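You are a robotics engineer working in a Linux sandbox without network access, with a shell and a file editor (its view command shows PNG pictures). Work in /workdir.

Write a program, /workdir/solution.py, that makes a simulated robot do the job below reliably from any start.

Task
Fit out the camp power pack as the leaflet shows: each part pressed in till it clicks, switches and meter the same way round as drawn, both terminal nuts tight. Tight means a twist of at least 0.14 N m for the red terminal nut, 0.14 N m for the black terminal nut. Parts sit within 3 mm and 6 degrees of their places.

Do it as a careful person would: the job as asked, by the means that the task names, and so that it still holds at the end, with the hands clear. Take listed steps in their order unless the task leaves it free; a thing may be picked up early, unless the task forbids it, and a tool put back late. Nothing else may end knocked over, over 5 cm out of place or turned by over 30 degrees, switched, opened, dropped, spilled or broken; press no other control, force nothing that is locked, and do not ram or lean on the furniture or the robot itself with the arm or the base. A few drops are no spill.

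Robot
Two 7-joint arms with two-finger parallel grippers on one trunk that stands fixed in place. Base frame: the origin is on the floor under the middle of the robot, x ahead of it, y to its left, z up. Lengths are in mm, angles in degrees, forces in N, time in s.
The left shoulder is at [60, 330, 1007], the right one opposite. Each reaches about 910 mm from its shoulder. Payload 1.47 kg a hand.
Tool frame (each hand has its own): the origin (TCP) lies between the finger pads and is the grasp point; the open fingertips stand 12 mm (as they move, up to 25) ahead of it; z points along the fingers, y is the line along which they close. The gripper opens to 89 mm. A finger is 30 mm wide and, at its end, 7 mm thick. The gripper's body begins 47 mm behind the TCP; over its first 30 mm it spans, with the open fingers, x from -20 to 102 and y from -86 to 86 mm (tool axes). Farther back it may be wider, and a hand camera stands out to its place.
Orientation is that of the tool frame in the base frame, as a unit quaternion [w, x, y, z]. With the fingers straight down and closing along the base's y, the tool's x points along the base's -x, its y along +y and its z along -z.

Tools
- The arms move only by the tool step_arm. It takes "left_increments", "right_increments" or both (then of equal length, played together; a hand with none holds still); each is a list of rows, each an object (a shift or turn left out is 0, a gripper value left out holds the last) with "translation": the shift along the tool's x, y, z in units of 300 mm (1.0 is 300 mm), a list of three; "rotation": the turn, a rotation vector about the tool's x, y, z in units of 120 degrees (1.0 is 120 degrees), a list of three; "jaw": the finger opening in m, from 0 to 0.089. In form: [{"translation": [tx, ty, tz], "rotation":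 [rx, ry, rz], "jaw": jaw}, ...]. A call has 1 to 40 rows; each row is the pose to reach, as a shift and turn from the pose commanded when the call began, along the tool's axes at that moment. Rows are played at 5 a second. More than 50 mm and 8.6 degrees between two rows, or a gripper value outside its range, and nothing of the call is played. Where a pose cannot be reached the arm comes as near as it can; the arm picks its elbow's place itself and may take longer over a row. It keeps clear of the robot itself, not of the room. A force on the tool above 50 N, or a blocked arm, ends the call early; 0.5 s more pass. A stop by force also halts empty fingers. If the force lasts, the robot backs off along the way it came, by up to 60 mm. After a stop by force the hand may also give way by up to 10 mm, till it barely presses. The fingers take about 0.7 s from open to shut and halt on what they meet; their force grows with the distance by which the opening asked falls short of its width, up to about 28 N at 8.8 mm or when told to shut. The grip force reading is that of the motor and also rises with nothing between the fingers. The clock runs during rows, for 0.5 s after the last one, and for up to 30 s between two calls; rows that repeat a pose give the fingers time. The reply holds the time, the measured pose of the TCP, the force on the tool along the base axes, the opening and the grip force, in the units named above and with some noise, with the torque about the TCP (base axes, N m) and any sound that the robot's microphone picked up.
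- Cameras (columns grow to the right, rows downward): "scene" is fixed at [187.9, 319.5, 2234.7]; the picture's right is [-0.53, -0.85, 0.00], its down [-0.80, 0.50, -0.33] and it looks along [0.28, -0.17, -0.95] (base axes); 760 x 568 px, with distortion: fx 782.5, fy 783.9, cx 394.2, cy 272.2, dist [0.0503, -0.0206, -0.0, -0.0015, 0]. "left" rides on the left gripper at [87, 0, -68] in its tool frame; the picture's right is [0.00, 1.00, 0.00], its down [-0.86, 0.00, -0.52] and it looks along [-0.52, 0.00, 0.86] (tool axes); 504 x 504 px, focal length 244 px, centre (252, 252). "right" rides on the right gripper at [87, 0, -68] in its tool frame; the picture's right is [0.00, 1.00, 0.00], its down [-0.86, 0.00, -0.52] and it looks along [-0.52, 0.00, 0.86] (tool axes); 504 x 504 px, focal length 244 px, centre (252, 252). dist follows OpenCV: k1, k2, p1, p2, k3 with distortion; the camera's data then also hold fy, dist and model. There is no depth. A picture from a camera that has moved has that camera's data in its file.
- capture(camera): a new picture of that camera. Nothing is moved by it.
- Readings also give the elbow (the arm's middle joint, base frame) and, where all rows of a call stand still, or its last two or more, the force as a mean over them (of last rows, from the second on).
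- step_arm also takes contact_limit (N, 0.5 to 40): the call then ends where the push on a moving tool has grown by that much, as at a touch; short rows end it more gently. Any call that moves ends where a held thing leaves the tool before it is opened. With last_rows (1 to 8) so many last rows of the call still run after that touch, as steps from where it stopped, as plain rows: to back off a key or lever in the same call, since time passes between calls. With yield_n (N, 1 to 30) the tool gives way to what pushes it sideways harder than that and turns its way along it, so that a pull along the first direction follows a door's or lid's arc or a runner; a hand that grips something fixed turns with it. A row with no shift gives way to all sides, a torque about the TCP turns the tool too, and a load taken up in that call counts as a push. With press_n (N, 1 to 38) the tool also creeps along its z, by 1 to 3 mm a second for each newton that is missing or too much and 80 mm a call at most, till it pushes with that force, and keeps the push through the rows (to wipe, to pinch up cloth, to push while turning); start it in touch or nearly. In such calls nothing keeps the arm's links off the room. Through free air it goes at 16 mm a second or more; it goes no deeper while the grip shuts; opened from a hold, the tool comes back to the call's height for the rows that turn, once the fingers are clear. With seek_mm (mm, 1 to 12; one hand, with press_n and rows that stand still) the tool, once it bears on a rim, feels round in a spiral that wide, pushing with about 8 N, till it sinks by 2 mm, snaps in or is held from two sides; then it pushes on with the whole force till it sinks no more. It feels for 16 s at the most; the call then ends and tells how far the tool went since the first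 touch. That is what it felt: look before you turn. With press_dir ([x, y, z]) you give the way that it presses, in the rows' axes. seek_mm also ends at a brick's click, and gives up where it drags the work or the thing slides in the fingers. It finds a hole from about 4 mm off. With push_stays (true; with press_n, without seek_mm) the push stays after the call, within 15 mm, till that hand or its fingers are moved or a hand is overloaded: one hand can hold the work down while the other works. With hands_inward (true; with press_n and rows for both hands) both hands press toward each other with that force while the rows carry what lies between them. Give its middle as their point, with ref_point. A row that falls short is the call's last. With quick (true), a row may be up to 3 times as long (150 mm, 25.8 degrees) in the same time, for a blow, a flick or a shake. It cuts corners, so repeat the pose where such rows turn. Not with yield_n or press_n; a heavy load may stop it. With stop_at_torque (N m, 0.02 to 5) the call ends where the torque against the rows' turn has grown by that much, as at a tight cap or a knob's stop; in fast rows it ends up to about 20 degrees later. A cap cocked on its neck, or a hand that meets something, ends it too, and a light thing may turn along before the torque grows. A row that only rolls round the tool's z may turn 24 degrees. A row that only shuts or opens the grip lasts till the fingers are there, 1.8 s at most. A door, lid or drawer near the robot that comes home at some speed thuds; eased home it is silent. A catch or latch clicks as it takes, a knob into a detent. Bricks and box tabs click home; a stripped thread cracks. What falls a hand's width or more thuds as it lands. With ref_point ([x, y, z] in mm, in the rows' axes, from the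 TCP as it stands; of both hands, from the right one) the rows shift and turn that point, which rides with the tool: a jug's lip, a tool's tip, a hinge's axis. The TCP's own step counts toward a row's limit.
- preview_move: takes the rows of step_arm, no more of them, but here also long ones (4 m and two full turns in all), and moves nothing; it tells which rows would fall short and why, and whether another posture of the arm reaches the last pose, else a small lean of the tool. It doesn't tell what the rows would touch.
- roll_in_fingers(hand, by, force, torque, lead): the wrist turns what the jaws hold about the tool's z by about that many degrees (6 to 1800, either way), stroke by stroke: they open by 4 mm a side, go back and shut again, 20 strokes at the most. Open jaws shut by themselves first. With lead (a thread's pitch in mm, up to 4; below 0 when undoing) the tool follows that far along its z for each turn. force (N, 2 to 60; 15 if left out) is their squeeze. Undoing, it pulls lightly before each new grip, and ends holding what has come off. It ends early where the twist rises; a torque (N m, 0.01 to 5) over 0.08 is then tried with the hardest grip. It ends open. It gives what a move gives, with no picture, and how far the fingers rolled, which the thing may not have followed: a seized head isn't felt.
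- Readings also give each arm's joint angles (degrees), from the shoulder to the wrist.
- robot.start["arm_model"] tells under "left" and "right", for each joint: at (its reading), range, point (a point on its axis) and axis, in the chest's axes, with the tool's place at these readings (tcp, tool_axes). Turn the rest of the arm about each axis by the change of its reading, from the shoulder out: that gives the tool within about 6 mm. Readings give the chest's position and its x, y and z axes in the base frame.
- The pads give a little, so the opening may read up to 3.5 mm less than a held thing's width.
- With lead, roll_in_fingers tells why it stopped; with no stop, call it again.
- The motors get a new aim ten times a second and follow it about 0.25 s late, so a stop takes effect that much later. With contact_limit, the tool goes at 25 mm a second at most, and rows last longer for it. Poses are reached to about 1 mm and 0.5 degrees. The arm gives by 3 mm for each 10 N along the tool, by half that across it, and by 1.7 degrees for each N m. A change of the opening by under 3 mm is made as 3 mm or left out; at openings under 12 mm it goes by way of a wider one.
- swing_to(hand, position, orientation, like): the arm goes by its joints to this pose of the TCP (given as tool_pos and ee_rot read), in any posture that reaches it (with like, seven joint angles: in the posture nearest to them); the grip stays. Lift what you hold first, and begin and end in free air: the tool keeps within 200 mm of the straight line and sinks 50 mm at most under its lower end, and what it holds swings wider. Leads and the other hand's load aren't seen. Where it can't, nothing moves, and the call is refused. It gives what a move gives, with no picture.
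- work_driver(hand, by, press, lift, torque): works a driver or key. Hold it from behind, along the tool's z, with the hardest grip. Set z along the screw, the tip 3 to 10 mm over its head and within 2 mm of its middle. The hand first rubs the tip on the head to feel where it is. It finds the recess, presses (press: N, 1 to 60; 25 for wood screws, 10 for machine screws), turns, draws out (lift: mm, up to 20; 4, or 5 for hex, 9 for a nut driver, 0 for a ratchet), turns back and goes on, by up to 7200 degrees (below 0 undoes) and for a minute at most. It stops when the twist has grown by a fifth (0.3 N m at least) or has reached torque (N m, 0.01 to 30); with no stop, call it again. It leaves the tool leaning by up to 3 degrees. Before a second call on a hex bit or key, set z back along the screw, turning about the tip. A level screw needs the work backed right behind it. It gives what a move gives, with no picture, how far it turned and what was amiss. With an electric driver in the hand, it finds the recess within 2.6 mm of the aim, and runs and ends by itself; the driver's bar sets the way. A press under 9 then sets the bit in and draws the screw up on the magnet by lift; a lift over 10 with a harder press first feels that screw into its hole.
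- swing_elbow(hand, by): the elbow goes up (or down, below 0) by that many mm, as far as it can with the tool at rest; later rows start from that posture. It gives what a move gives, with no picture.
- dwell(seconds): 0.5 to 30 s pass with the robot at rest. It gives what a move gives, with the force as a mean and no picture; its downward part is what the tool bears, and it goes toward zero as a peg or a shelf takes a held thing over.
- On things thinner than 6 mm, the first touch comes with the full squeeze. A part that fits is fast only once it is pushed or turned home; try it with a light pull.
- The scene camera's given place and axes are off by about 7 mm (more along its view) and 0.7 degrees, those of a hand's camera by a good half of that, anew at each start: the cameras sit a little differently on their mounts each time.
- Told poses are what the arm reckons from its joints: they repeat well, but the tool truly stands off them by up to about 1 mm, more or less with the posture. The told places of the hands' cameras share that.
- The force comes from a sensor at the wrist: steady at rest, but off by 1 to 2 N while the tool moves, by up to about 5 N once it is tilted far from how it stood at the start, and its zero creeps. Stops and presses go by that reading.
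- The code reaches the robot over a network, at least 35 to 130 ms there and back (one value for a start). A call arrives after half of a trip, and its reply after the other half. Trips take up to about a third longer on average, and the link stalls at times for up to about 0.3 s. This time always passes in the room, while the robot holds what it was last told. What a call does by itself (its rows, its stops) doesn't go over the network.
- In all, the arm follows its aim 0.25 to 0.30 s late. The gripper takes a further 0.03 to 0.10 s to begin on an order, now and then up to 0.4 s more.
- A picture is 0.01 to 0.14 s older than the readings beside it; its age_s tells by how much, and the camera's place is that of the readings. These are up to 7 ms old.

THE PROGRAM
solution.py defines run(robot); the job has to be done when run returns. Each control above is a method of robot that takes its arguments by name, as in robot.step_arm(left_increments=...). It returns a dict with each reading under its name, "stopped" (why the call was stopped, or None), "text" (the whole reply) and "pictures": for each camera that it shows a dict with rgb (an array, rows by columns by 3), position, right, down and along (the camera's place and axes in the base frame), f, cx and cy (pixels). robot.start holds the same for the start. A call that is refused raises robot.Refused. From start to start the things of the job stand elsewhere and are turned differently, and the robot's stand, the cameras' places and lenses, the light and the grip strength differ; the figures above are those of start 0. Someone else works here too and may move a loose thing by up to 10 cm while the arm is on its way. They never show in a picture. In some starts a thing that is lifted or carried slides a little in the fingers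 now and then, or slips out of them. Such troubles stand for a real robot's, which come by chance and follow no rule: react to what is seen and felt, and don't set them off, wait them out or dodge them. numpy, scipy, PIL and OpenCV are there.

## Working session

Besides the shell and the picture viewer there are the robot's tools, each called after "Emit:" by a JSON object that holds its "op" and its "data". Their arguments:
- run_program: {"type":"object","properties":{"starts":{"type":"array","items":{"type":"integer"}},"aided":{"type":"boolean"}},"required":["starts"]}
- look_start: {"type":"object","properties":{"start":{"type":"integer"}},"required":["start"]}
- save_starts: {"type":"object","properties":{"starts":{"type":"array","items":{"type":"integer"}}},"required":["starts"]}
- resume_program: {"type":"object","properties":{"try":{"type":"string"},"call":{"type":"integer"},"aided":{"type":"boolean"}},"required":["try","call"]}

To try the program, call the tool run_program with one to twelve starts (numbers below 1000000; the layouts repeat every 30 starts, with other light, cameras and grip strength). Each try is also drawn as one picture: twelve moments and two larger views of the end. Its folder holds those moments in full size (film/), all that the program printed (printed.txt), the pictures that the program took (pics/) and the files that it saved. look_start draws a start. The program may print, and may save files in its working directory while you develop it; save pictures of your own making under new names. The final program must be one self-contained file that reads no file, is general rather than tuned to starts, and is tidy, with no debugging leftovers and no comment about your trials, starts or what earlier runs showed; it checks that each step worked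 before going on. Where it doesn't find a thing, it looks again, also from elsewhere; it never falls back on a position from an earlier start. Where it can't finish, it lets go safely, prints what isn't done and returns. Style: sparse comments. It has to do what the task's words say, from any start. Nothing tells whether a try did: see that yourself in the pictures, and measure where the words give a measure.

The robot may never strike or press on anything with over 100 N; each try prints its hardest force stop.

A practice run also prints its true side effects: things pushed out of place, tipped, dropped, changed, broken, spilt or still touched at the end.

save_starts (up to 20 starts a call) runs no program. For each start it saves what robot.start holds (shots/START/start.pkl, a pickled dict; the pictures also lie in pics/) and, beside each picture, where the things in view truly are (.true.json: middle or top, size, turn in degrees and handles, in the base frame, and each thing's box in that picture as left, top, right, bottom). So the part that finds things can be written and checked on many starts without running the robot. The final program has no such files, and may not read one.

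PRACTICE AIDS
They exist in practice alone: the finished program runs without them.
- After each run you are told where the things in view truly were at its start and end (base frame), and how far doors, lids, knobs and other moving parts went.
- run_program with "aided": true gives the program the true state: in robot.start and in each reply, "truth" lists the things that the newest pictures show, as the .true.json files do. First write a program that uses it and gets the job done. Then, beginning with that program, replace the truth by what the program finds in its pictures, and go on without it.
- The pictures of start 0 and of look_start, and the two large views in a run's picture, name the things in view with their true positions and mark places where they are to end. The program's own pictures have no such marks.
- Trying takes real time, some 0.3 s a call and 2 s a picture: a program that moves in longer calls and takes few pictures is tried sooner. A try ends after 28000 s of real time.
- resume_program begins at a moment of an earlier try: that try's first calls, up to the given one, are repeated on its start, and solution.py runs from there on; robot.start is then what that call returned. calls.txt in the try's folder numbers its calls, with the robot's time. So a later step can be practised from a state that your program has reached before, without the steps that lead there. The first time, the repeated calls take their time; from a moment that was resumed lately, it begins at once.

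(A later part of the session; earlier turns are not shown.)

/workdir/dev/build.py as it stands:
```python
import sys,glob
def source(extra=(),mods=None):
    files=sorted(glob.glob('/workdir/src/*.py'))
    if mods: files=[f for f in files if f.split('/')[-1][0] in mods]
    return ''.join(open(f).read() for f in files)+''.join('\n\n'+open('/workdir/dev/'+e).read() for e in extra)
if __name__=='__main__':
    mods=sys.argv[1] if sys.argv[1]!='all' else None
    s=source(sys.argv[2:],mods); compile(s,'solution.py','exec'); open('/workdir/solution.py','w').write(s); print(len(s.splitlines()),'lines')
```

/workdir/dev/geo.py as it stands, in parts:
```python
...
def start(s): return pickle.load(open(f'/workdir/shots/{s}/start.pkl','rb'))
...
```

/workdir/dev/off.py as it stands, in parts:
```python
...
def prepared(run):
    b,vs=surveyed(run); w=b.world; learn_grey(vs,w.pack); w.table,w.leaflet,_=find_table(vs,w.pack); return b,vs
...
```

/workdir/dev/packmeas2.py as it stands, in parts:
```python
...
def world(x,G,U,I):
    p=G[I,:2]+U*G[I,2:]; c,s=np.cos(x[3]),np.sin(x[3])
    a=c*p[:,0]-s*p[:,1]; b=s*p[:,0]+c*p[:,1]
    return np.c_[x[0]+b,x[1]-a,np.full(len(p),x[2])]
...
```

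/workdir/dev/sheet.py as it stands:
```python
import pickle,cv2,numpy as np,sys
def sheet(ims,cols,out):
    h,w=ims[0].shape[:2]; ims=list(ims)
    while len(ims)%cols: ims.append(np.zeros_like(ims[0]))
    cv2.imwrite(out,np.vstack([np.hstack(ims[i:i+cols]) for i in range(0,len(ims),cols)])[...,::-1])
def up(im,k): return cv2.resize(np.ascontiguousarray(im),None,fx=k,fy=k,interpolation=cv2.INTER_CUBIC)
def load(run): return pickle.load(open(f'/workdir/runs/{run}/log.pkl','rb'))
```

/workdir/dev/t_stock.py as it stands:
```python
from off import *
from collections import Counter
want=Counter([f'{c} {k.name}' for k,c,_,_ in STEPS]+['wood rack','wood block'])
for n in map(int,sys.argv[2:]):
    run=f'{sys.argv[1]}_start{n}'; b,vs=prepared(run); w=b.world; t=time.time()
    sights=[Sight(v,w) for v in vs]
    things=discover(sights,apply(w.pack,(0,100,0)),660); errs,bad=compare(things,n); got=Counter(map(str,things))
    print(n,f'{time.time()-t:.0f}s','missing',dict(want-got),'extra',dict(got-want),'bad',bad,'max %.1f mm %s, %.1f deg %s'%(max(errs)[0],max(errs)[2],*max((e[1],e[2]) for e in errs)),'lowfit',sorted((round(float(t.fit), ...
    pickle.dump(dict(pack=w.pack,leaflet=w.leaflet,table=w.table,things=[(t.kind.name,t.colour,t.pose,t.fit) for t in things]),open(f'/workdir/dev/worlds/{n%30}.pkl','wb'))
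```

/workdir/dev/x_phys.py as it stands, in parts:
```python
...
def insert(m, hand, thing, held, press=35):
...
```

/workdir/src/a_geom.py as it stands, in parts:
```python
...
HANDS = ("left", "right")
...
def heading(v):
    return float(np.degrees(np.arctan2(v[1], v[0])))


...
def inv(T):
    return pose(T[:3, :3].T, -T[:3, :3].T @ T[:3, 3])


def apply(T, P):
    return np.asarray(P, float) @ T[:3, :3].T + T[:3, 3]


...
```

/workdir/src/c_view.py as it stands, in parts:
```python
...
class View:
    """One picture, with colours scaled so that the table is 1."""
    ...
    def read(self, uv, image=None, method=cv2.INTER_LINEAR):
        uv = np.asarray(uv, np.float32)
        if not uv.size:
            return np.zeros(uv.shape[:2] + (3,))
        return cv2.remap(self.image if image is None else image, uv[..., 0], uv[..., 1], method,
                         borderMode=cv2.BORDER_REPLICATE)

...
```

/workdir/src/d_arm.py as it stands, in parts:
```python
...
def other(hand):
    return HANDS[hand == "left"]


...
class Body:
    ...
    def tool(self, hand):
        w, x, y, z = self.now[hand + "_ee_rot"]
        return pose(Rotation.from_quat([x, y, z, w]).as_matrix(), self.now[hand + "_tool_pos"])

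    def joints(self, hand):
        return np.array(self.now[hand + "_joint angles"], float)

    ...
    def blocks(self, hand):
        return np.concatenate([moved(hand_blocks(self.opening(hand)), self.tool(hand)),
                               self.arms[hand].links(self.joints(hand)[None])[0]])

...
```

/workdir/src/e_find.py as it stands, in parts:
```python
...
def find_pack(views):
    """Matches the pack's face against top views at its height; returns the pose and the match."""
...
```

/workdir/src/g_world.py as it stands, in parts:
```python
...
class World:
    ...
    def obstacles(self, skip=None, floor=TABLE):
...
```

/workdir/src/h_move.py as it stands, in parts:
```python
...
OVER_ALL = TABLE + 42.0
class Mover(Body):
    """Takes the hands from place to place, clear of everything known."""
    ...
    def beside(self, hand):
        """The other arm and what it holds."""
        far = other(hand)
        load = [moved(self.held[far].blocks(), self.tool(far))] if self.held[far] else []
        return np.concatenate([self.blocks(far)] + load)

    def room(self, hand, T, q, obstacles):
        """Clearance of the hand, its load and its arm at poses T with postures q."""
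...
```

View /workdir/start0/pics/000_scene.png

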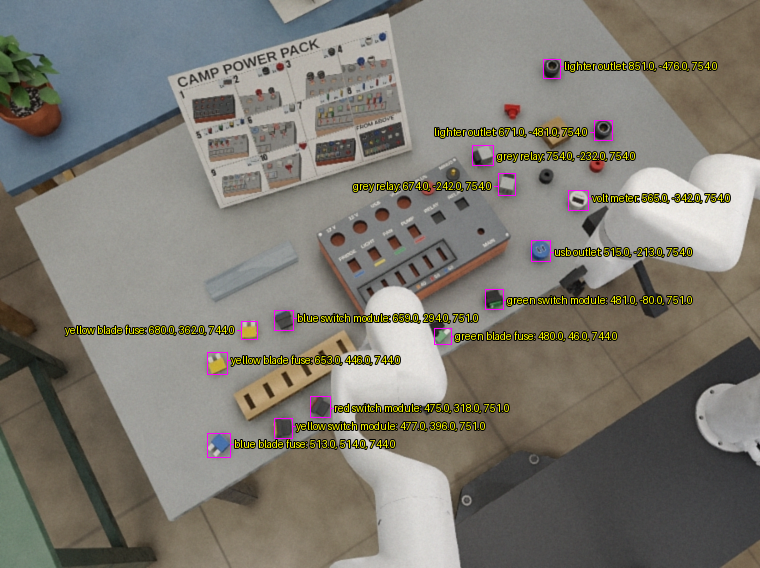

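Emit:
{"op": "run_program", "data": {"starts": [21,22,23,24,25,26,27,28,29]}}

```text
start 21: the program ran to its end; ended at 96 s after 63 calls; force stops 0; side effects: none; picture: runs/020_start21/film.png
truly, at the start (base frame, mm): yellow blade fuse middle [309.0, 346.0, 744.0], turned 7.0 degrees; yellow blade fuse middle [404.0, 578.0, 744.0], turned -76.0 degrees; green blade fuse middle [583.0, 638.0, 744.0], turned -51.0 degrees; orange blade fuse middle [447.0, 688.0, 744.0], turned 51.0 degrees; red blade fuse middle [291.0, 21.0, 744.0], turned -139.0 degrees; blue blade fuse middle [285.0, 501.0, 744.0], turned -42.0 degrees; blue switch module middle [430.0, 406.0, 751.0], turned -164.0 degrees; yellow switch module middle [492.0, 593.0, 751.0], turned -57.0 degrees; green switch module middle [608.0, 324.0, 751.0], turned 104.0 degrees; red switch module middle [446.0, 480.0, 751.0], turned -94.0 degrees; lighter outlet middle [561.0, -316.0, 754.0], turned -18.0 degrees; lighter outlet middle [289.0, 248.0, 754.0], turned -78.0 degrees; usb outlet middle [388.0, -118.0, 754.0], turned -179.0 degrees; volt meter middle [488.0, -102.0, 754.0], turned 14.0 degrees; grey relay middle [316.0, -34.0, 754.0], turned -179.0 degrees; grey relay middle [514.0, -5.0, 754.0], turned 99.0 degrees
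truly, at the end (base frame, mm): yellow blade fuse middle [309.0, 346.0, 744.0], turned 7.0 degrees; yellow blade fuse middle [404.0, 578.0, 744.0], turned -76.0 degrees; green blade fuse middle [583.0, 638.0, 744.0], turned -51.0 degrees; orange blade fuse middle [447.0, 688.0, 744.0], turned 51.0 degrees; red blade fuse middle [291.0, 21.0, 744.0], turned -139.0 degrees; blue blade fuse middle [285.0, 501.0, 744.0], turned -42.0 degrees; blue switch module middle [430.0, 406.0, 751.0], turned -164.0 degrees; yellow switch module middle [492.0, 593.0, 751.0], turned -57.0 degrees; green switch module middle [608.0, 324.0, 751.0], turned 104.0 degrees; red switch module middle [446.0, 480.0, 751.0], turned -94.0 degrees; lighter outlet middle [561.0, -316.0, 754.0], turned -18.0 degrees; lighter outlet middle [289.0, 248.0, 754.0], turned -78.0 degrees; usb outlet middle [388.0, -118.0, 754.0], turned -179.0 degrees; volt meter middle [488.0, -102.0, 754.0], turned 14.0 degrees; grey relay middle [316.0, -34.0, 754.0], turned -179.0 degrees; grey relay middle [514.0, -5.0, 754.0], turned 99.0 degrees
real time 107

start 22: the program ran to its end; ended at 84 s after 63 calls; force stops 0; side effects: none; picture: runs/020_start22/film.png
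truly, at the start (base frame, mm): yellow blade fuse middle [683.0, 408.0, 744.0], turned -20.0 degrees; yellow blade fuse middle [488.0, 453.0, 744.0], turned -22.0 degrees; green blade fuse middle [810.0, 163.0, 744.0], turned 44.0 degrees; orange blade fuse middle [468.0, 226.0, 744.0], turned 71.0 degrees; red blade fuse middle [600.0, 382.0, 744.0], turned -135.0 degrees; blue blade fuse middle [496.0, 121.0, 744.0], turned -59.0 degrees; blue switch module middle [468.0, 338.0, 751.0], turned 132.0 degrees; yellow switch module middle [639.0, 307.0, 751.0], turned 47.0 degrees; green switch module middle [643.0, 492.0, 751.0], turned 57.0 degrees; red switch module middle [585.0, 585.0, 751.0], turned 57.0 degrees; lighter outlet middle [512.0, -48.0, 754.0], turned -2.0 degrees; lighter outlet middle [826.0, -196.0, 754.0], turned 48.0 degrees; usb outlet middle [493.0, -401.0, 754.0], turned -109.0 degrees; volt meter middle [654.0, -187.0, 754.0], turned -58.0 degrees; grey relay middle [488.0, 44.0, 754.0], turned 170.0 degrees; grey relay middle [556.0, -465.0, 754.0], turned 23.0 degrees
truly, at the end (base frame, mm): yellow blade fuse middle [683.0, 408.0, 744.0], turned -20.0 degrees; yellow blade fuse middle [488.0, 453.0, 744.0], turned -22.0 degrees; green blade fuse middle [810.0, 163.0, 744.0], turned 44.0 degrees; orange blade fuse middle [468.0, 226.0, 744.0], turned 71.0 degrees; red blade fuse middle [600.0, 382.0, 744.0], turned -135.0 degrees; blue blade fuse middle [496.0, 121.0, 744.0], turned -59.0 degrees; blue switch module middle [468.0, 338.0, 751.0], turned 132.0 degrees; yellow switch module middle [639.0, 307.0, 751.0], turned 47.0 degrees; green switch module middle [643.0, 492.0, 751.0], turned 57.0 degrees; red switch module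 middle [585.0, 585.0, 751.0], turned 57.0 degrees; lighter outlet middle [512.0, -48.0, 754.0], turned -2.0 degrees; lighter outlet middle [826.0, -196.0, 754.0], turned 48.0 degrees; usb outlet middle [493.0, -401.0, 754.0], turned -109.0 degrees; volt meter middle [654.0, -187.0, 754.0], turned -58.0 degrees; grey relay middle [488.0, 44.0, 754.0], turned 170.0 degrees; grey relay middle [556.0, -465.0, 754.0], turned 23.0 degrees
real time 99

start 23: the program ran to its end; ended at 88 s after 64 calls; force stops 0; side effects: none; picture: runs/020_start23/film.png
truly, at the start (base frame, mm): yellow blade fuse middle [867.0, 389.0, 744.0], turned 97.0 degrees; yellow blade fuse middle [752.0, 176.0, 744.0], turned -176.0 degrees; green blade fuse middle [540.0, 175.0, 744.0], turned -113.0 degrees; orange blade fuse middle [530.0, 323.0, 744.0], turned -175.0 degrees; red blade fuse middle [555.0, 85.0, 744.0], turned -22.0 degrees; blue blade fuse middle [701.0, 230.0, 744.0], turned 146.0 degrees; blue switch module middle [693.0, 395.0, 751.0], turned 0.0 degrees; yellow switch module middle [668.0, 155.0, 751.0], turned -158.0 degrees; green switch module middle [604.0, 400.0, 751.0], turned 63.0 degrees; red switch module middle [530.0, 269.0, 751.0], turned 114.0 degrees; lighter outlet middle [599.0, -610.0, 754.0], turned -140.0 degrees; lighter outlet middle [556.0, -34.0, 754.0], turned -106.0 degrees; usb outlet middle [556.0, -318.0, 754.0], turned 36.0 degrees; volt meter middle [766.0, -359.0, 754.0], turned 122.0 degrees; grey relay middle [536.0, -106.0, 754.0], turned 119.0 degrees; grey relay middle [560.0, -189.0, 754.0], turned 30.0 degrees
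truly, at the end (base frame, mm): yellow blade fuse middle [867.0, 389.0, 744.0], turned 97.0 degrees; yellow blade fuse middle [752.0, 176.0, 744.0], turned -176.0 degrees; green blade fuse middle [540.0, 175.0, 744.0], turned -113.0 degrees; orange blade fuse middle [530.0, 323.0, 744.0], turned -175.0 degrees; red blade fuse middle [555.0, 85.0, 744.0], turned -22.0 degrees; blue blade fuse middle [701.0, 230.0, 744.0], turned 146.0 degrees; blue switch module middle [693.0, 395.0, 751.0], turned 0.0 degrees; yellow switch module middle [668.0, 155.0, 751.0], turned -158.0 degrees; green switch module middle [604.0, 400.0, 751.0], turned 63.0 degrees; red switch module middle [530.0, 269.0, 751.0], turned 114.0 degrees; lighter outlet middle [599.0, -610.0, 754.0], turned -140.0 degrees; lighter outlet middle [556.0, -34.0, 754.0], turned -106.0 degrees; usb outlet middle [556.0, -318.0, 754.0], turned 36.0 degrees; volt meter middle [766.0, -359.0, 754.0], turned 122.0 degrees; grey relay middle [536.0, -106.0, 754.0], turned 119.0 degrees; grey relay middle [560.0, -189.0, 754.0], turned 30.0 degrees
real time 105

start 24: the program ran to its end; ended at 90 s after 63 calls; force stops 0; side effects: none; picture: runs/020_start24/film.png
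truly, at the start (base frame, mm): yellow blade fuse middle [608.0, 255.0, 744.0], turned 70.0 degrees; yellow blade fuse middle [624.0, 312.0, 744.0], turned 87.0 degrees; green blade fuse middle [819.0, 190.0, 744.0], turned -74.0 degrees; orange blade fuse middle [633.0, 384.0, 744.0], turned -66.0 degrees; red blade fuse middle [728.0, 281.0, 744.0], turned 157.0 degrees; blue blade fuse middle [472.0, 194.0, 744.0], turned -7.0 degrees; blue switch module middle [689.0, 223.0, 751.0], turned 107.0 degrees; yellow switch module middle [506.0, 92.0, 751.0], turned -66.0 degrees; green switch module middle [649.0, 523.0, 751.0], turned -21.0 degrees; red switch module middle [836.0, -2.0, 751.0], turned -176.0 degrees; lighter outlet middle [678.0, -254.0, 754.0], turned -46.0 degrees; lighter outlet middle [503.0, 6.0, 754.0], turned -87.0 degrees; usb outlet middle [626.0, -372.0, 754.0], turned -35.0 degrees; volt meter middle [501.0, -401.0, 754.0], turned -116.0 degrees; grey relay middle [550.0, -201.0, 754.0], turned -55.0 degrees; grey relay middle [799.0, -344.0, 754.0], turned -164.0 degrees
truly, at the end (base frame, mm): yellow blade fuse middle [608.0, 255.0, 744.0], turned 70.0 degrees; yellow blade fuse middle [624.0, 312.0, 744.0], turned 87.0 degrees; green blade fuse middle [819.0, 190.0, 744.0], turned -74.0 degrees; orange blade fuse middle [633.0, 384.0, 744.0], turned -66.0 degrees; red blade fuse middle [728.0, 281.0, 744.0], turned 157.0 degrees; blue blade fuse middle [472.0, 194.0, 744.0], turned -7.0 degrees; blue switch module middle [689.0, 223.0, 751.0], turned 107.0 degrees; yellow switch module middle [506.0, 92.0, 751.0], turned -66.0 degrees; green switch module middle [649.0, 523.0, 751.0], turned -21.0 degrees; red switch module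 middle [836.0, -2.0, 751.0], turned -176.0 degrees; lighter outlet middle [678.0, -254.0, 754.0], turned -46.0 degrees; lighter outlet middle [503.0, 6.0, 754.0], turned -87.0 degrees; usb outlet middle [626.0, -372.0, 754.0], turned -35.0 degrees; volt meter middle [501.0, -401.0, 754.0], turned -116.0 degrees; grey relay middle [550.0, -201.0, 754.0], turned -55.0 degrees; grey relay middle [799.0, -344.0, 754.0], turned -164.0 degrees
real time 106

start 25: the program crashed; ended at 0 s after 0 calls; force stops 0; side effects: none; picture: runs/020_start25/film.png
truly, at the start (base frame, mm): yellow blade fuse middle [551.0, 498.0, 744.0], turned 37.0 degrees; yellow blade fuse middle [577.0, 305.0, 744.0], turned -125.0 degrees; green blade fuse middle [453.0, 55.0, 744.0], turned -67.0 degrees; orange blade fuse middle [442.0, 132.0, 744.0], turned -169.0 degrees; red blade fuse middle [441.0, 192.0, 744.0], turned -88.0 degrees; blue blade fuse middle [636.0, 331.0, 744.0], turned -41.0 degrees; blue switch module middle [792.0, 463.0, 751.0], turned -37.0 degrees; yellow switch module middle [687.0, 467.0, 751.0], turned -114.0 degrees; green switch module middle [590.0, 393.0, 751.0], turned 0.0 degrees; red switch module middle [819.0, 402.0, 751.0], turned 132.0 degrees; lighter outlet middle [481.0, -400.0, 754.0], turned -14.0 degrees; lighter outlet middle [683.0, -261.0, 754.0], turned -103.0 degrees; usb outlet middle [464.0, -217.0, 754.0], turned -158.0 degrees; volt meter middle [565.0, -255.0, 754.0], turned -138.0 degrees; grey relay middle [607.0, -324.0, 754.0], turned 84.0 degrees; grey relay middle [747.0, -226.0, 754.0], turned 144.0 degrees
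truly, at the end (base frame, mm): yellow blade fuse middle [551.0, 498.0, 744.0], turned 37.0 degrees; yellow blade fuse middle [577.0, 305.0, 744.0], turned -125.0 degrees; green blade fuse middle [453.0, 55.0, 744.0], turned -67.0 degrees; orange blade fuse middle [442.0, 132.0, 744.0], turned -169.0 degrees; red blade fuse middle [441.0, 192.0, 744.0], turned -88.0 degrees; blue blade fuse middle [636.0, 331.0, 744.0], turned -41.0 degrees; blue switch module middle [792.0, 463.0, 751.0], turned -37.0 degrees; yellow switch module middle [687.0, 467.0, 751.0], turned -114.0 degrees; green switch module middle [590.0, 393.0, 751.0], turned 0.0 degrees; red switch module middle [819.0, 402.0, 751.0], turned 132.0 degrees; lighter outlet middle [481.0, -400.0, 754.0], turned -14.0 degrees; lighter outlet middle [683.0, -261.0, 754.0], turned -103.0 degrees; usb outlet middle [464.0, -217.0, 754.0], turned -158.0 degrees; volt meter middle [565.0, -255.0, 754.0], turned -138.0 degrees; grey relay middle [607.0, -324.0, 754.0], turned 84.0 degrees; grey relay middle [747.0, -226.0, 754.0], turned 144.0 degrees
real time 2
Traceback (most recent call last):
  File "solution.py", line 1599, in run
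    survey(m)
    ~~~~~~^^^
  File "solution.py", line 1581, in survey
    m.park(other(hand))
    ~~~~~~^^^^^^^^^^^^^
  File "solution.py", line 1264, in park
    self.travel(hand, pose(tool_axes(56 * side), spot))
    ~~~~~~~~~~~^^^^^^^^^^^^^^^^^^^^^^^^^^^^^^^^^^^^^^^^
  File "solution.py", line 1224, in travel
    raise Trouble("no free way")
<run_path>.Trouble: no free way

start 26: the program ran to its end; ended at 84 s after 63 calls; force stops 0; side effects: none; picture: runs/020_start26/film.png
truly, at the start (base frame, mm): yellow blade fuse middle [798.0, 490.0, 744.0], turned -147.0 degrees; yellow blade fuse middle [763.0, 568.0, 744.0], turned 132.0 degrees; green blade fuse middle [622.0, 377.0, 744.0], turned 116.0 degrees; orange blade fuse middle [479.0, 403.0, 744.0], turned -20.0 degrees; red blade fuse middle [619.0, 445.0, 744.0], turned 151.0 degrees; blue blade fuse middle [499.0, 633.0, 744.0], turned 120.0 degrees; blue switch module middle [795.0, 368.0, 751.0], turned -122.0 degrees; yellow switch module middle [632.0, 506.0, 751.0], turned 151.0 degrees; green switch module middle [494.0, 250.0, 751.0], turned 6.0 degrees; red switch module middle [478.0, 185.0, 751.0], turned -44.0 degrees; lighter outlet middle [499.0, -168.0, 754.0], turned -102.0 degrees; lighter outlet middle [499.0, 109.0, 754.0], turned 138.0 degrees; usb outlet middle [764.0, -363.0, 754.0], turned -144.0 degrees; volt meter middle [549.0, -282.0, 754.0], turned 136.0 degrees; grey relay middle [610.0, -122.0, 754.0], turned 91.0 degrees; grey relay middle [613.0, -291.0, 754.0], turned 72.0 degrees
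truly, at the end (base frame, mm): yellow blade fuse middle [798.0, 490.0, 744.0], turned -147.0 degrees; yellow blade fuse middle [763.0, 568.0, 744.0], turned 132.0 degrees; green blade fuse middle [622.0, 377.0, 744.0], turned 116.0 degrees; orange blade fuse middle [479.0, 403.0, 744.0], turned -20.0 degrees; red blade fuse middle [619.0, 445.0, 744.0], turned 151.0 degrees; blue blade fuse middle [499.0, 633.0, 744.0], turned 120.0 degrees; blue switch module middle [795.0, 368.0, 751.0], turned -122.0 degrees; yellow switch module middle [632.0, 506.0, 751.0], turned 151.0 degrees; green switch module middle [494.0, 250.0, 751.0], turned 6.0 degrees; red switch module middle [478.0, 185.0, 751.0], turned -44.0 degrees; lighter outlet middle [499.0, -168.0, 754.0], turned -102.0 degrees; lighter outlet middle [499.0, 109.0, 754.0], turned 138.0 degrees; usb outlet middle [764.0, -363.0, 754.0], turned -144.0 degrees; volt meter middle [549.0, -282.0, 754.0], turned 136.0 degrees; grey relay middle [610.0, -122.0, 754.0], turned 91.0 degrees; grey relay middle [613.0, -291.0, 754.0], turned 72.0 degrees
real time 102

start 27: the program ran to its end; ended at 90 s after 63 calls; force stops 0; side effects: none; picture: runs/020_start27/film.png
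truly, at the start (base frame, mm): yellow blade fuse middle [661.0, 520.0, 744.0], turned 9.0 degrees; yellow blade fuse middle [515.0, 489.0, 744.0], turned -24.0 degrees; green blade fuse middle [459.0, 148.0, 744.0], turned -22.0 degrees; orange blade fuse middle [633.0, 350.0, 744.0], turned -121.0 degrees; red blade fuse middle [640.0, 414.0, 744.0], turned 88.0 degrees; blue blade fuse middle [649.0, 266.0, 744.0], turned -35.0 degrees; blue switch module middle [623.0, 203.0, 751.0], turned 92.0 degrees; yellow switch module middle [486.0, 349.0, 751.0], turned -63.0 degrees; green switch module middle [490.0, 68.0, 751.0], turned 95.0 degrees; red switch module middle [504.0, 122.0, 751.0], turned -161.0 degrees; lighter outlet middle [493.0, -169.0, 754.0], turned -28.0 degrees; lighter outlet middle [838.0, -408.0, 754.0], turned 171.0 degrees; usb outlet middle [591.0, -400.0, 754.0], turned 0.0 degrees; volt meter middle [651.0, -353.0, 754.0], turned -103.0 degrees; grey relay middle [484.0, -73.0, 754.0], turned -166.0 degrees; grey relay middle [683.0, -290.0, 754.0], turned -86.0 degrees
truly, at the end (base frame, mm): yellow blade fuse middle [661.0, 520.0, 744.0], turned 9.0 degrees; yellow blade fuse middle [515.0, 489.0, 744.0], turned -24.0 degrees; green blade fuse middle [459.0, 148.0, 744.0], turned -22.0 degrees; orange blade fuse middle [633.0, 350.0, 744.0], turned -121.0 degrees; red blade fuse middle [640.0, 414.0, 744.0], turned 88.0 degrees; blue blade fuse middle [649.0, 266.0, 744.0], turned -35.0 degrees; blue switch module middle [623.0, 203.0, 751.0], turned 92.0 degrees; yellow switch module middle [486.0, 349.0, 751.0], turned -63.0 degrees; green switch module middle [490.0, 68.0, 751.0], turned 95.0 degrees; red switch module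 middle [504.0, 122.0, 751.0], turned -161.0 degrees; lighter outlet middle [493.0, -169.0, 754.0], turned -28.0 degrees; lighter outlet middle [838.0, -408.0, 754.0], turned 171.0 degrees; usb outlet middle [591.0, -400.0, 754.0], turned 0.0 degrees; volt meter middle [651.0, -353.0, 754.0], turned -103.0 degrees; grey relay middle [484.0, -73.0, 754.0], turned -166.0 degrees; grey relay middle [683.0, -290.0, 754.0], turned -86.0 degrees
real time 104

start 28: the program ran to its end; ended at 90 s after 63 calls; force stops 0; side effects: none; picture: runs/020_start28/film.png
truly, at the start (base frame, mm): yellow blade fuse middle [408.0, 161.0, 744.0], turned 87.0 degrees; yellow blade fuse middle [657.0, 542.0, 744.0], turned 77.0 degrees; green blade fuse middle [626.0, 310.0, 744.0], turned 28.0 degrees; orange blade fuse middle [510.0, 396.0, 744.0], turned -139.0 degrees; red blade fuse middle [519.0, 497.0, 744.0], turned 80.0 degrees; blue blade fuse middle [397.0, 221.0, 744.0], turned 154.0 degrees; blue switch module middle [367.0, 438.0, 751.0], turned -122.0 degrees; yellow switch module middle [542.0, 641.0, 751.0], turned 44.0 degrees; green switch module middle [415.0, 105.0, 751.0], turned -165.0 degrees; red switch module middle [657.0, 490.0, 751.0], turned 81.0 degrees; lighter outlet middle [492.0, -224.0, 754.0], turned -20.0 degrees; lighter outlet middle [398.0, -91.0, 754.0], turned 115.0 degrees; usb outlet middle [598.0, -113.0, 754.0], turned -163.0 degrees; volt meter middle [403.0, -20.0, 754.0], turned 119.0 degrees; grey relay middle [477.0, -103.0, 754.0], turned -42.0 degrees; grey relay middle [668.0, -115.0, 754.0], turned 115.0 degrees
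truly, at the end (base frame, mm): yellow blade fuse middle [408.0, 161.0, 744.0], turned 87.0 degrees; yellow blade fuse middle [657.0, 542.0, 744.0], turned 77.0 degrees; green blade fuse middle [626.0, 310.0, 744.0], turned 28.0 degrees; orange blade fuse middle [510.0, 396.0, 744.0], turned -139.0 degrees; red blade fuse middle [519.0, 497.0, 744.0], turned 80.0 degrees; blue blade fuse middle [397.0, 221.0, 744.0], turned 154.0 degrees; blue switch module middle [367.0, 438.0, 751.0], turned -122.0 degrees; yellow switch module middle [542.0, 641.0, 751.0], turned 44.0 degrees; green switch module middle [415.0, 105.0, 751.0], turned -165.0 degrees; red switch module middle [657.0, 490.0, 751.0], turned 81.0 degrees; lighter outlet middle [492.0, -224.0, 754.0], turned -20.0 degrees; lighter outlet middle [398.0, -91.0, 754.0], turned 115.0 degrees; volt meter middle [403.0, -20.0, 754.0], turned 119.0 degrees; grey relay middle [477.0, -103.0, 754.0], turned -42.0 degrees; red terminal nut middle [553.0, -330.0, 749.0], turned 139.0 degrees; black terminal nut middle [573.0, -408.0, 749.0], turned -145.0 degrees
real time 96

start 29: the program ran to its end; ended at 91 s after 63 calls; force stops 0; side effects: none; picture: runs/020_start29/film.png
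truly, at the start (base frame, mm): yellow blade fuse middle [405.0, 138.0, 744.0], turned 56.0 degrees; yellow blade fuse middle [371.0, 267.0, 744.0], turned -94.0 degrees; green blade fuse middle [385.0, 355.0, 744.0], turned 110.0 degrees; orange blade fuse middle [527.0, 437.0, 744.0], turned -160.0 degrees; red blade fuse middle [503.0, 248.0, 744.0], turned 180.0 degrees; blue blade fuse middle [422.0, 512.0, 744.0], turned -2.0 degrees; blue switch module middle [727.0, 442.0, 751.0], turned 28.0 degrees; yellow switch module middle [645.0, 447.0, 751.0], turned 111.0 degrees; green switch module middle [382.0, 431.0, 751.0], turned 165.0 degrees; red switch module middle [479.0, 502.0, 751.0], turned 143.0 degrees; lighter outlet middle [714.0, -388.0, 754.0], turned 76.0 degrees; lighter outlet middle [394.0, -268.0, 754.0], turned -9.0 degrees; usb outlet middle [491.0, -452.0, 754.0], turned 68.0 degrees; volt meter middle [681.0, -272.0, 754.0], turned 20.0 degrees; grey relay middle [715.0, -18.0, 754.0], turned 92.0 degrees; grey relay middle [523.0, -234.0, 754.0], turned 87.0 degrees
truly, at the end (base frame, mm): yellow blade fuse middle [405.0, 138.0, 744.0], turned 56.0 degrees; yellow blade fuse middle [371.0, 267.0, 744.0], turned -94.0 degrees; green blade fuse middle [385.0, 355.0, 744.0], turned 110.0 degrees; orange blade fuse middle [527.0, 437.0, 744.0], turned -160.0 degrees; red blade fuse middle [503.0, 248.0, 744.0], turned 180.0 degrees; blue blade fuse middle [422.0, 512.0, 744.0], turned -2.0 degrees; blue switch module middle [727.0, 442.0, 751.0], turned 28.0 degrees; yellow switch module middle [645.0, 447.0, 751.0], turned 111.0 degrees; green switch module middle [382.0, 431.0, 751.0], turned 165.0 degrees; red switch module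 middle [479.0, 502.0, 751.0], turned 143.0 degrees; lighter outlet middle [714.0, -388.0, 754.0], turned 76.0 degrees; lighter outlet middle [394.0, -268.0, 754.0], turned -9.0 degrees; usb outlet middle [491.0, -452.0, 754.0], turned 68.0 degrees; volt meter middle [681.0, -272.0, 754.0], turned 20.0 degrees; grey relay middle [715.0, -18.0, 754.0], turned 92.0 degrees; grey relay middle [523.0, -234.0, 754.0], turned 87.0 degrees
real time 106
```

```bash
cd /workdir/dev; export OMP_NUM_THREADS=1 OPENBLAS_NUM_THREADS=1; (python t_stock.py 019 12 13 14 15 16 17 18 19 20 > /tmp/s1.txt 2>&1 &); python t_stock.py 020 21 22 23 24 26 27 28 29 > /tmp/s2.txt 2>&1; sleep 30; cat /tmp/s1.txt /tmp/s2.txt
```

```text
12 20s missing {} extra {} bad [] max 10.4 mm grey relay, 166.2 deg orange fuse lowfit [(0.32, 'grey relay'), (0.34, 'clear cover')] share (0.41, 'grey relay')
13 16s missing {'red nut': 1, 'black lighter outlet': 1, 'blue switch': 1, 'yellow switch': 1, 'green switch': 1, 'red switch': 1, 'grey relay': 1, 'yellow fuse': 2, 'green fuse': 1, 'orange fuse': 1, 'red fuse': 1, 'blue fuse': 1, 'clear cover': 1, 'wood rack': 1, 'wood block': 1} extra {} bad [('yellow fuse', [], array([682., 462., 744.])), ('yellow fuse', [], array([553., 214., 744.])), ('green fuse', [], array([710., 549., 744.])), ('orange fuse', [], array([562., 564., 744.])), ('red fuse', [], array([505., 305., 744.])), ('blue fuse', [], array([560., 144., 744.])), ('blue switch', [], array([859.,  62., 751.])), ('yellow switch', [], array([525., 406., 751.])), ('green switch', [], array([674., 303., 751.])), ('red switch', [], array([542., 325., 751.])), ('black lighter outlet', [], array([ 750., -181.,  755.])), ('grey relay', [], array([856., -32., 754.]))] max 1.1 mm blue USB outlet, 2.9 deg blue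 USB outlet lowfit [(0.59, 'grey relay'), (0.6, 'blue USB outlet')] share (0.61, 'black lighter outlet')
14 10s missing {'black lighter outlet': 1, 'white volt meter': 1, 'blue switch': 1, 'yellow switch': 1, 'green switch': 1, 'red switch': 1, 'grey relay': 1, 'yellow fuse': 2, 'green fuse': 1, 'orange fuse': 1, 'red fuse': 1, 'blue fuse': 1, 'clear cover': 1, 'red key': 1, 'wood rack': 1, 'wood block': 1} extra {} bad [('yellow fuse', [], array([560.,  94., 744.])), ('yellow fuse', [], array([268., 349., 744.])), ('green fuse', [], array([314., -24., 744.])), ('orange fuse', [], array([376., 377., 744.])), ('red fuse', [], array([550., 289., 744.])), ('blue fuse', [], array([303.,  77., 744.])), ('blue switch', [], array([259., 174., 751.])), ('yellow switch', [], array([486., 359., 751.])), ('green switch', [], array([636., -24., 751.])), ('red switch', [], array([594., 172., 751.])), ('black lighter outlet', [], array([ 617., -118.,  755.])), ('white volt meter', [], array([ 304., -188.,  755.])), ('grey relay', [], array([ 592., -403.,  754.]))] max 2.1 mm blue USB outlet, 5.5 deg grey relay lowfit [(0.45, 'blue USB outlet'), (0.49, 'grey relay')] share (0.66, 'grey relay')
15 19s missing {} extra {} bad [] max 1.9 mm grey relay, 6.5 deg blue USB outlet lowfit [(0.4, 'wood rack'), (0.53, 'clear cover')] share (0.53, 'black lighter outlet')
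16 19s missing {} extra {} bad [] max 1.5 mm red fuse, 1.9 deg green switch lowfit [(0.39, 'clear cover'), (0.49, 'wood rack')] share (0.59, 'white volt meter')
17 19s missing {} extra {} bad [] max 2.1 mm red fuse, 2.8 deg blue USB outlet lowfit [(0.32, 'clear cover'), (0.45, 'wood rack')] share (0.59, 'black lighter outlet')
18 19s missing {} extra {} bad [] max 1.3 mm red switch, 3.6 deg yellow fuse lowfit [(0.4, 'clear cover'), (0.61, 'wood rack')] share (0.57, 'black lighter outlet')
19 39s missing {'blue switch': 1, 'yellow switch': 1, 'green switch': 1, 'red switch': 1, 'grey relay': 1, 'yellow fuse': 2, 'green fuse': 1, 'orange fuse': 1, 'red fuse': 1, 'blue fuse': 1, 'clear cover': 1, 'wood rack': 1} extra {} bad [('yellow fuse', [], array([269., 201., 744.])), ('yellow fuse', [], array([433., 411., 744.])), ('green fuse', [], array([233., 482., 744.])), ('orange fuse', [], array([520., 249., 744.])), ('red fuse', [], array([367., 290., 744.])), ('blue fuse', [], array([565., 367., 744.])), ('blue switch', [], array([225., 395., 751.])), ('yellow switch', [], array([558., 303., 751.])), ('green switch', [], array([557., 102., 751.])), ('red switch', [], array([231., 319., 751.])), ('grey relay', [], array([562.,  21., 754.]))] max 1.3 mm black lighter outlet, 2.0 deg blue USB outlet lowfit [(0.5, 'black nut'), (0.5, 'blue USB outlet')] share (0.56, 'white volt meter')
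20 18s missing {} extra {} bad [] max 1.2 mm yellow fuse, 91.8 deg green fuse lowfit [(0.51, 'wood rack'), (0.56, 'clear cover')] share (0.58, 'black lighter outlet')
21 20s missing {} extra {} bad [] max 1.1 mm blue USB outlet, 1.0 deg green fuse lowfit [(0.47, 'wood rack'), (0.56, 'clear cover')] share (0.62, 'black lighter outlet')
22 21s missing {} extra {} bad [] max 1.4 mm yellow switch, 8.6 deg red fuse lowfit [(0.29, 'clear cover'), (0.49, 'wood rack')] share (0.64, 'black lighter outlet')
23 18s missing {} extra {} bad [] max 1.7 mm black lighter outlet, 3.9 deg blue USB outlet lowfit [(0.36, 'clear cover'), (0.53, 'wood rack')] share (0.63, 'white volt meter')
24 19s missing {} extra {} bad [] max 1.6 mm grey relay, 1.1 deg green fuse lowfit [(0.5, 'wood rack'), (0.57, 'clear cover')] share (0.64, 'black lighter outlet')
26 19s missing {} extra {} bad [] max 2.0 mm yellow fuse, 1.7 deg white volt meter lowfit [(0.45, 'wood rack'), (0.55, 'black lighter outlet')] share (0.63, 'white volt meter')
27 20s missing {} extra {} bad [] max 1.3 mm grey relay, 42.9 deg green fuse lowfit [(0.5, 'wood rack'), (0.52, 'blue switch')] share (0.6, 'black lighter outlet')
28 20s missing {} extra {} bad [] max 2.7 mm grey relay, 4.9 deg blue switch lowfit [(0.35, 'grey relay'), (0.43, 'green switch')] share (0.56, 'black lighter outlet')
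29 18s missing {} extra {} bad [] max 1.6 mm blue fuse, 1.4 deg blue USB outlet lowfit [(0.47, 'clear cover'), (0.5, 'wood rack')] share (0.59, 'white volt meter')
```

```bash
cd /workdir/dev; cat > /tmp/t25.py <<'E'
import sys; sys.path.insert(0,'/workdir/dev')
from off import *
for n in range(30):
    class R: start=start(n)
    m=Mover(R); m.world.pack=pickle.load(open('/workdir/dev/packs.pkl','rb'))[n]
    out=[]
    for h in HANDS:
        ob=m.world.obstacles(floor=OVER_ALL)
        out.append((m.tool(h)[:3,3].round(), m.room(h,m.tool(h),m.joints(h)[None],ob).round(), m.room(h,m.tool(h),m.joints(h)[None],m.beside(h)).round()))
    print(n,m.world.pack[:2,3].round(),round(heading(m.world.pack[:3,1])),out)
E
python /tmp/t25.py | sed 's/array//g'
```

```text
0 [652.  -3.] 0 [(([ 425.,  183., 1016.]), ([60.]), ([60.])), (([ 365., -143., 1112.]), ([60.]), ([60.]))]
1 [405. -48.] 0 [(([ 444.,  129., 1051.]), ([60.]), ([60.])), (([ 421., -192., 1040.]), ([60.]), ([60.]))]
2 [656.  99.] 0 [(([ 390.,  248., 1064.]), ([60.]), ([60.])), (([ 371., -123., 1077.]), ([60.]), ([60.]))]
3 [552.   3.] 0 [(([ 354.,  168., 1119.]), ([60.]), ([60.])), (([ 381.,  -91., 1089.]), ([60.]), ([60.]))]
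4 [ 504. -151.] 0 [(([ 381.,   92., 1074.]), ([60.]), ([60.])), (([ 396., -240., 1052.]), ([60.]), ([60.]))]
5 [449.  99.] 0 [(([ 396.,  239., 1072.]), ([60.]), ([60.])), (([ 381.,  -88., 1097.]), ([60.]), ([60.]))]
6 [513. -50.] 0 [(([ 430.,  171., 1042.]), ([60.]), ([60.])), (([ 445., -128., 1029.]), ([60.]), ([60.]))]
7 [553.  55.] 0 [(([ 380.,  265., 1069.]), ([60.]), ([60.])), (([ 373., -120., 1090.]), ([60.]), ([60.]))]
8 [ 454. -103.] 0 [(([ 383.,   84., 1077.]), ([60.]), ([60.])), (([ 423., -350., 1082.]), ([60.]), ([60.]))]
9 [602. -50.] 0 [(([ 430.,  172., 1041.]), ([60.]), ([60.])), (([ 361., -151., 1088.]), ([60.]), ([60.]))]
10 [608. -53.] 0 [(([ 381.,   92., 1098.]), ([60.]), ([60.])), (([ 441., -228., 1121.]), ([60.]), ([60.]))]
11 [604. -48.] 0 [(([ 440.,  143., 1019.]), ([60.]), ([60.])), (([ 415., -207., 1062.]), ([60.]), ([60.]))]
12 [607.  48.] 0 [(([ 405.,  348., 1035.]), ([60.]), ([60.])), (([ 384.,  -74., 1113.]), ([60.]), ([60.]))]
13 [708.  55.] 0 [(([ 383.,  258., 1089.]), ([60.]), ([60.])), (([ 378., -105., 1116.]), ([60.]), ([60.]))]
14 [ 457. -100.] 0 [(([ 387.,   62., 1096.]), ([60.]), ([60.])), (([ 374., -274., 1091.]), ([60.]), ([60.]))]
15 [704.  45.] 0 [(([ 416.,  203., 1018.]), ([60.]), ([60.])), (([ 441., -139., 1034.]), ([60.]), ([60.]))]
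16 [653. -98.] 0 [(([ 382.,   88., 1080.]), ([60.]), ([60.])), (([ 404., -226., 1065.]), ([60.]), ([60.]))]
17 [400. -50.] 0 [(([ 434.,  158., 1034.]), ([60.]), ([60.])), (([ 427., -245., 1032.]), ([60.]), ([60.]))]
18 [557. 100.] 0 [(([ 387.,  255., 1053.]), ([60.]), ([60.])), (([ 431., -170., 1052.]), ([60.]), ([60.]))]
19 [404.  50.] 0 [(([ 359.,  158., 1107.]), ([60.]), ([60.])), (([ 380.,  -93., 1080.]), ([60.]), ([60.]))]
20 [604.  51.] 0 [(([ 392.,  246., 1118.]), ([60.]), ([60.])), (([ 375., -114., 1101.]), ([60.]), ([60.]))]
21 [458. 200.] 0 [(([ 364.,  286., 1098.]), ([60.]), ([60.])), (([ 497., -100., 1027.]), ([60.]), ([60.]))]
22 [658.  49.] 0 [(([ 402.,  229., 1069.]), ([60.]), ([60.])), (([ 374., -118., 1106.]), ([60.]), ([60.]))]
23 [ 703. -103.] 0 [(([ 416.,  202., 1028.]), ([60.]), ([60.])), (([ 349., -178., 1115.]), ([60.]), ([60.]))]
24 [656.   1.] 0 [(([ 384.,  257., 1062.]), ([60.]), ([60.])), (([ 475., -122., 1022.]), ([60.]), ([60.]))]
25 [607.  -4.] 0 [(([ 480.,  333., 1021.]), ([60.]), ([60.])), (([ 506.,  -82., 1071.]), ([60.]), ([60.]))]
26 [656.  98.] 0 [(([ 427.,  356., 1056.]), ([60.]), ([60.])), (([ 382.,  -85., 1118.]), ([60.]), ([60.]))]
27 [654.   1.] 0 [(([ 390.,  249., 1098.]), ([60.]), ([60.])), (([ 377., -105., 1097.]), ([60.]), ([60.]))]
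28 [558. 101.] 0 [(([ 395.,  241., 1077.]), ([60.]), ([60.])), (([ 435., -157., 1056.]), ([60.]), ([60.]))]
29 [555.   0.] 0 [(([ 370.,  127., 1118.]), ([60.]), ([60.])), (([ 418., -198., 1057.]), ([60.]), ([60.]))]
```

```bash
cd /workdir/dev; cat > /tmp/t13.py <<'E'
import sys; sys.path.insert(0,'/workdir/dev')
from off import *
for run in ['019_start13','019_start14','019_start19','019_start15']:
    b,vs=prepared(run); w=b.world
    print(run,len(vs),[v.hand[0] for v in vs],apply(inv(w.pack),w.table).round()[:,:2].tolist(), (inv(w.pack)@w.leaflet)[:3,3].round(), w.pack[:3,3].round(1), [b.cameras[h].offset.round(3) for h in HANDS])
    print(open(f'/workdir/runs/{run}/trace.txt').read().count('picture'), [l for l in open(f'/workdir/runs/{run}/trace.txt') if l.startswith(('left','right'))])
class R: start=start(25)
m=Mover(R); s=R.start
views = [View(s["pictures"][h], m.cameras[h], m.tool(h), np.concatenate([m.blocks(h)[:9], m.blocks(other(h))])) for h in HANDS]
pack,score=find_pack(views); print(pack.round(2),score)
E
python /tmp/t13.py | sed 's/array//g'
```

```text
019_start13 20 ['r', 'r', 'r', 'r', 'r', 'r', 'r', 'r', 'r', 'r', 'l', 'l', 'l', 'l', 'l', 'l', 'l', 'l', 'l', 'l'] [[156.0, -208.0], [644.0, -208.0], [644.0, 496.0], [156.0, 496.0]] [242.  35. -81.] [705.4  50.2 824.7] [([-3.23, -1.82,  0.62,  0.  ,  0.  ,  0.  ]), ([-5.79,  4.26, -6.74,  0.  , -0.  ,  0.  ])]
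20 ['right [True, True, True, True, True, True, True, True, True, True]\n', 'left [True, True, True, True, True, True, True, True, True, True]\n']
019_start14 20 ['r', 'r', 'r', 'r', 'r', 'r', 'r', 'r', 'r', 'r', 'l', 'l', 'l', 'l', 'l', 'l', 'l', 'l', 'l', 'l'] [[144.0, -208.0], [644.0, -208.0], [644.0, 496.0], [144.0, 496.0]] [398.  55. -70.] [ 454.8 -100.4  824.4] [([-0.74, -3.03, -1.1 ,  0.  , -0.  , -0.01]), ([  0.25,   2.87, -10.96,  -0.  ,   0.  ,  -0.01])]
20 ['right [True, True, True, True, True, True, True, True, True, True]\n', 'left [True, True, True, True, True, True, True, True, True, True]\n']
019_start19 20 ['r', 'r', 'r', 'r', 'r', 'r', 'r', 'r', 'r', 'r', 'l', 'l', 'l', 'l', 'l', 'l', 'l', 'l', 'l', 'l'] [[64.0, -208.0], [644.0, -208.0], [644.0, 408.0], [64.0, 408.0]] [438. 412. -80.] [404.9  49.8 826. ] [([ 0.91, -1.89,  4.49,  0.  , -0.  ,  0.  ]), ([-1.32,  0.9 , -1.85, -0.  ,  0.01,  0.  ])]
20 ['right [True, True, True, True, True, True, True, True, True, True]\n', 'left [True, True, True, True, True, True, True, True, True, True]\n']
019_start15 20 ['r', 'r', 'r', 'r', 'r', 'r', 'r', 'r', 'r', 'r', 'l', 'l', 'l', 'l', 'l', 'l', 'l', 'l', 'l', 'l'] [[-644.0, -208.0], [644.0, -208.0], [644.0, 404.0], [-644.0, 404.0]] [-60. 239. -80.] [704.8  50.3 825.5] [([ 5.78,  3.43,  2.56,  0.  , -0.  ,  0.  ]), ([ 4.51,  0.81,  0.68,  0.01,  0.  , -0.  ])]
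20 ['right [True, True, True, True, True, True, True, True, True, True]\n', 'left [True, True, True, True, True, True, True, True, True, True]\n']
[[  0.   1.   0. 604.]
 [ -1.   0.   0.   2.]
 [  0.   0.   1. 825.]
 [  0.   0.   0.   1.]] 0.8798704147338867
```

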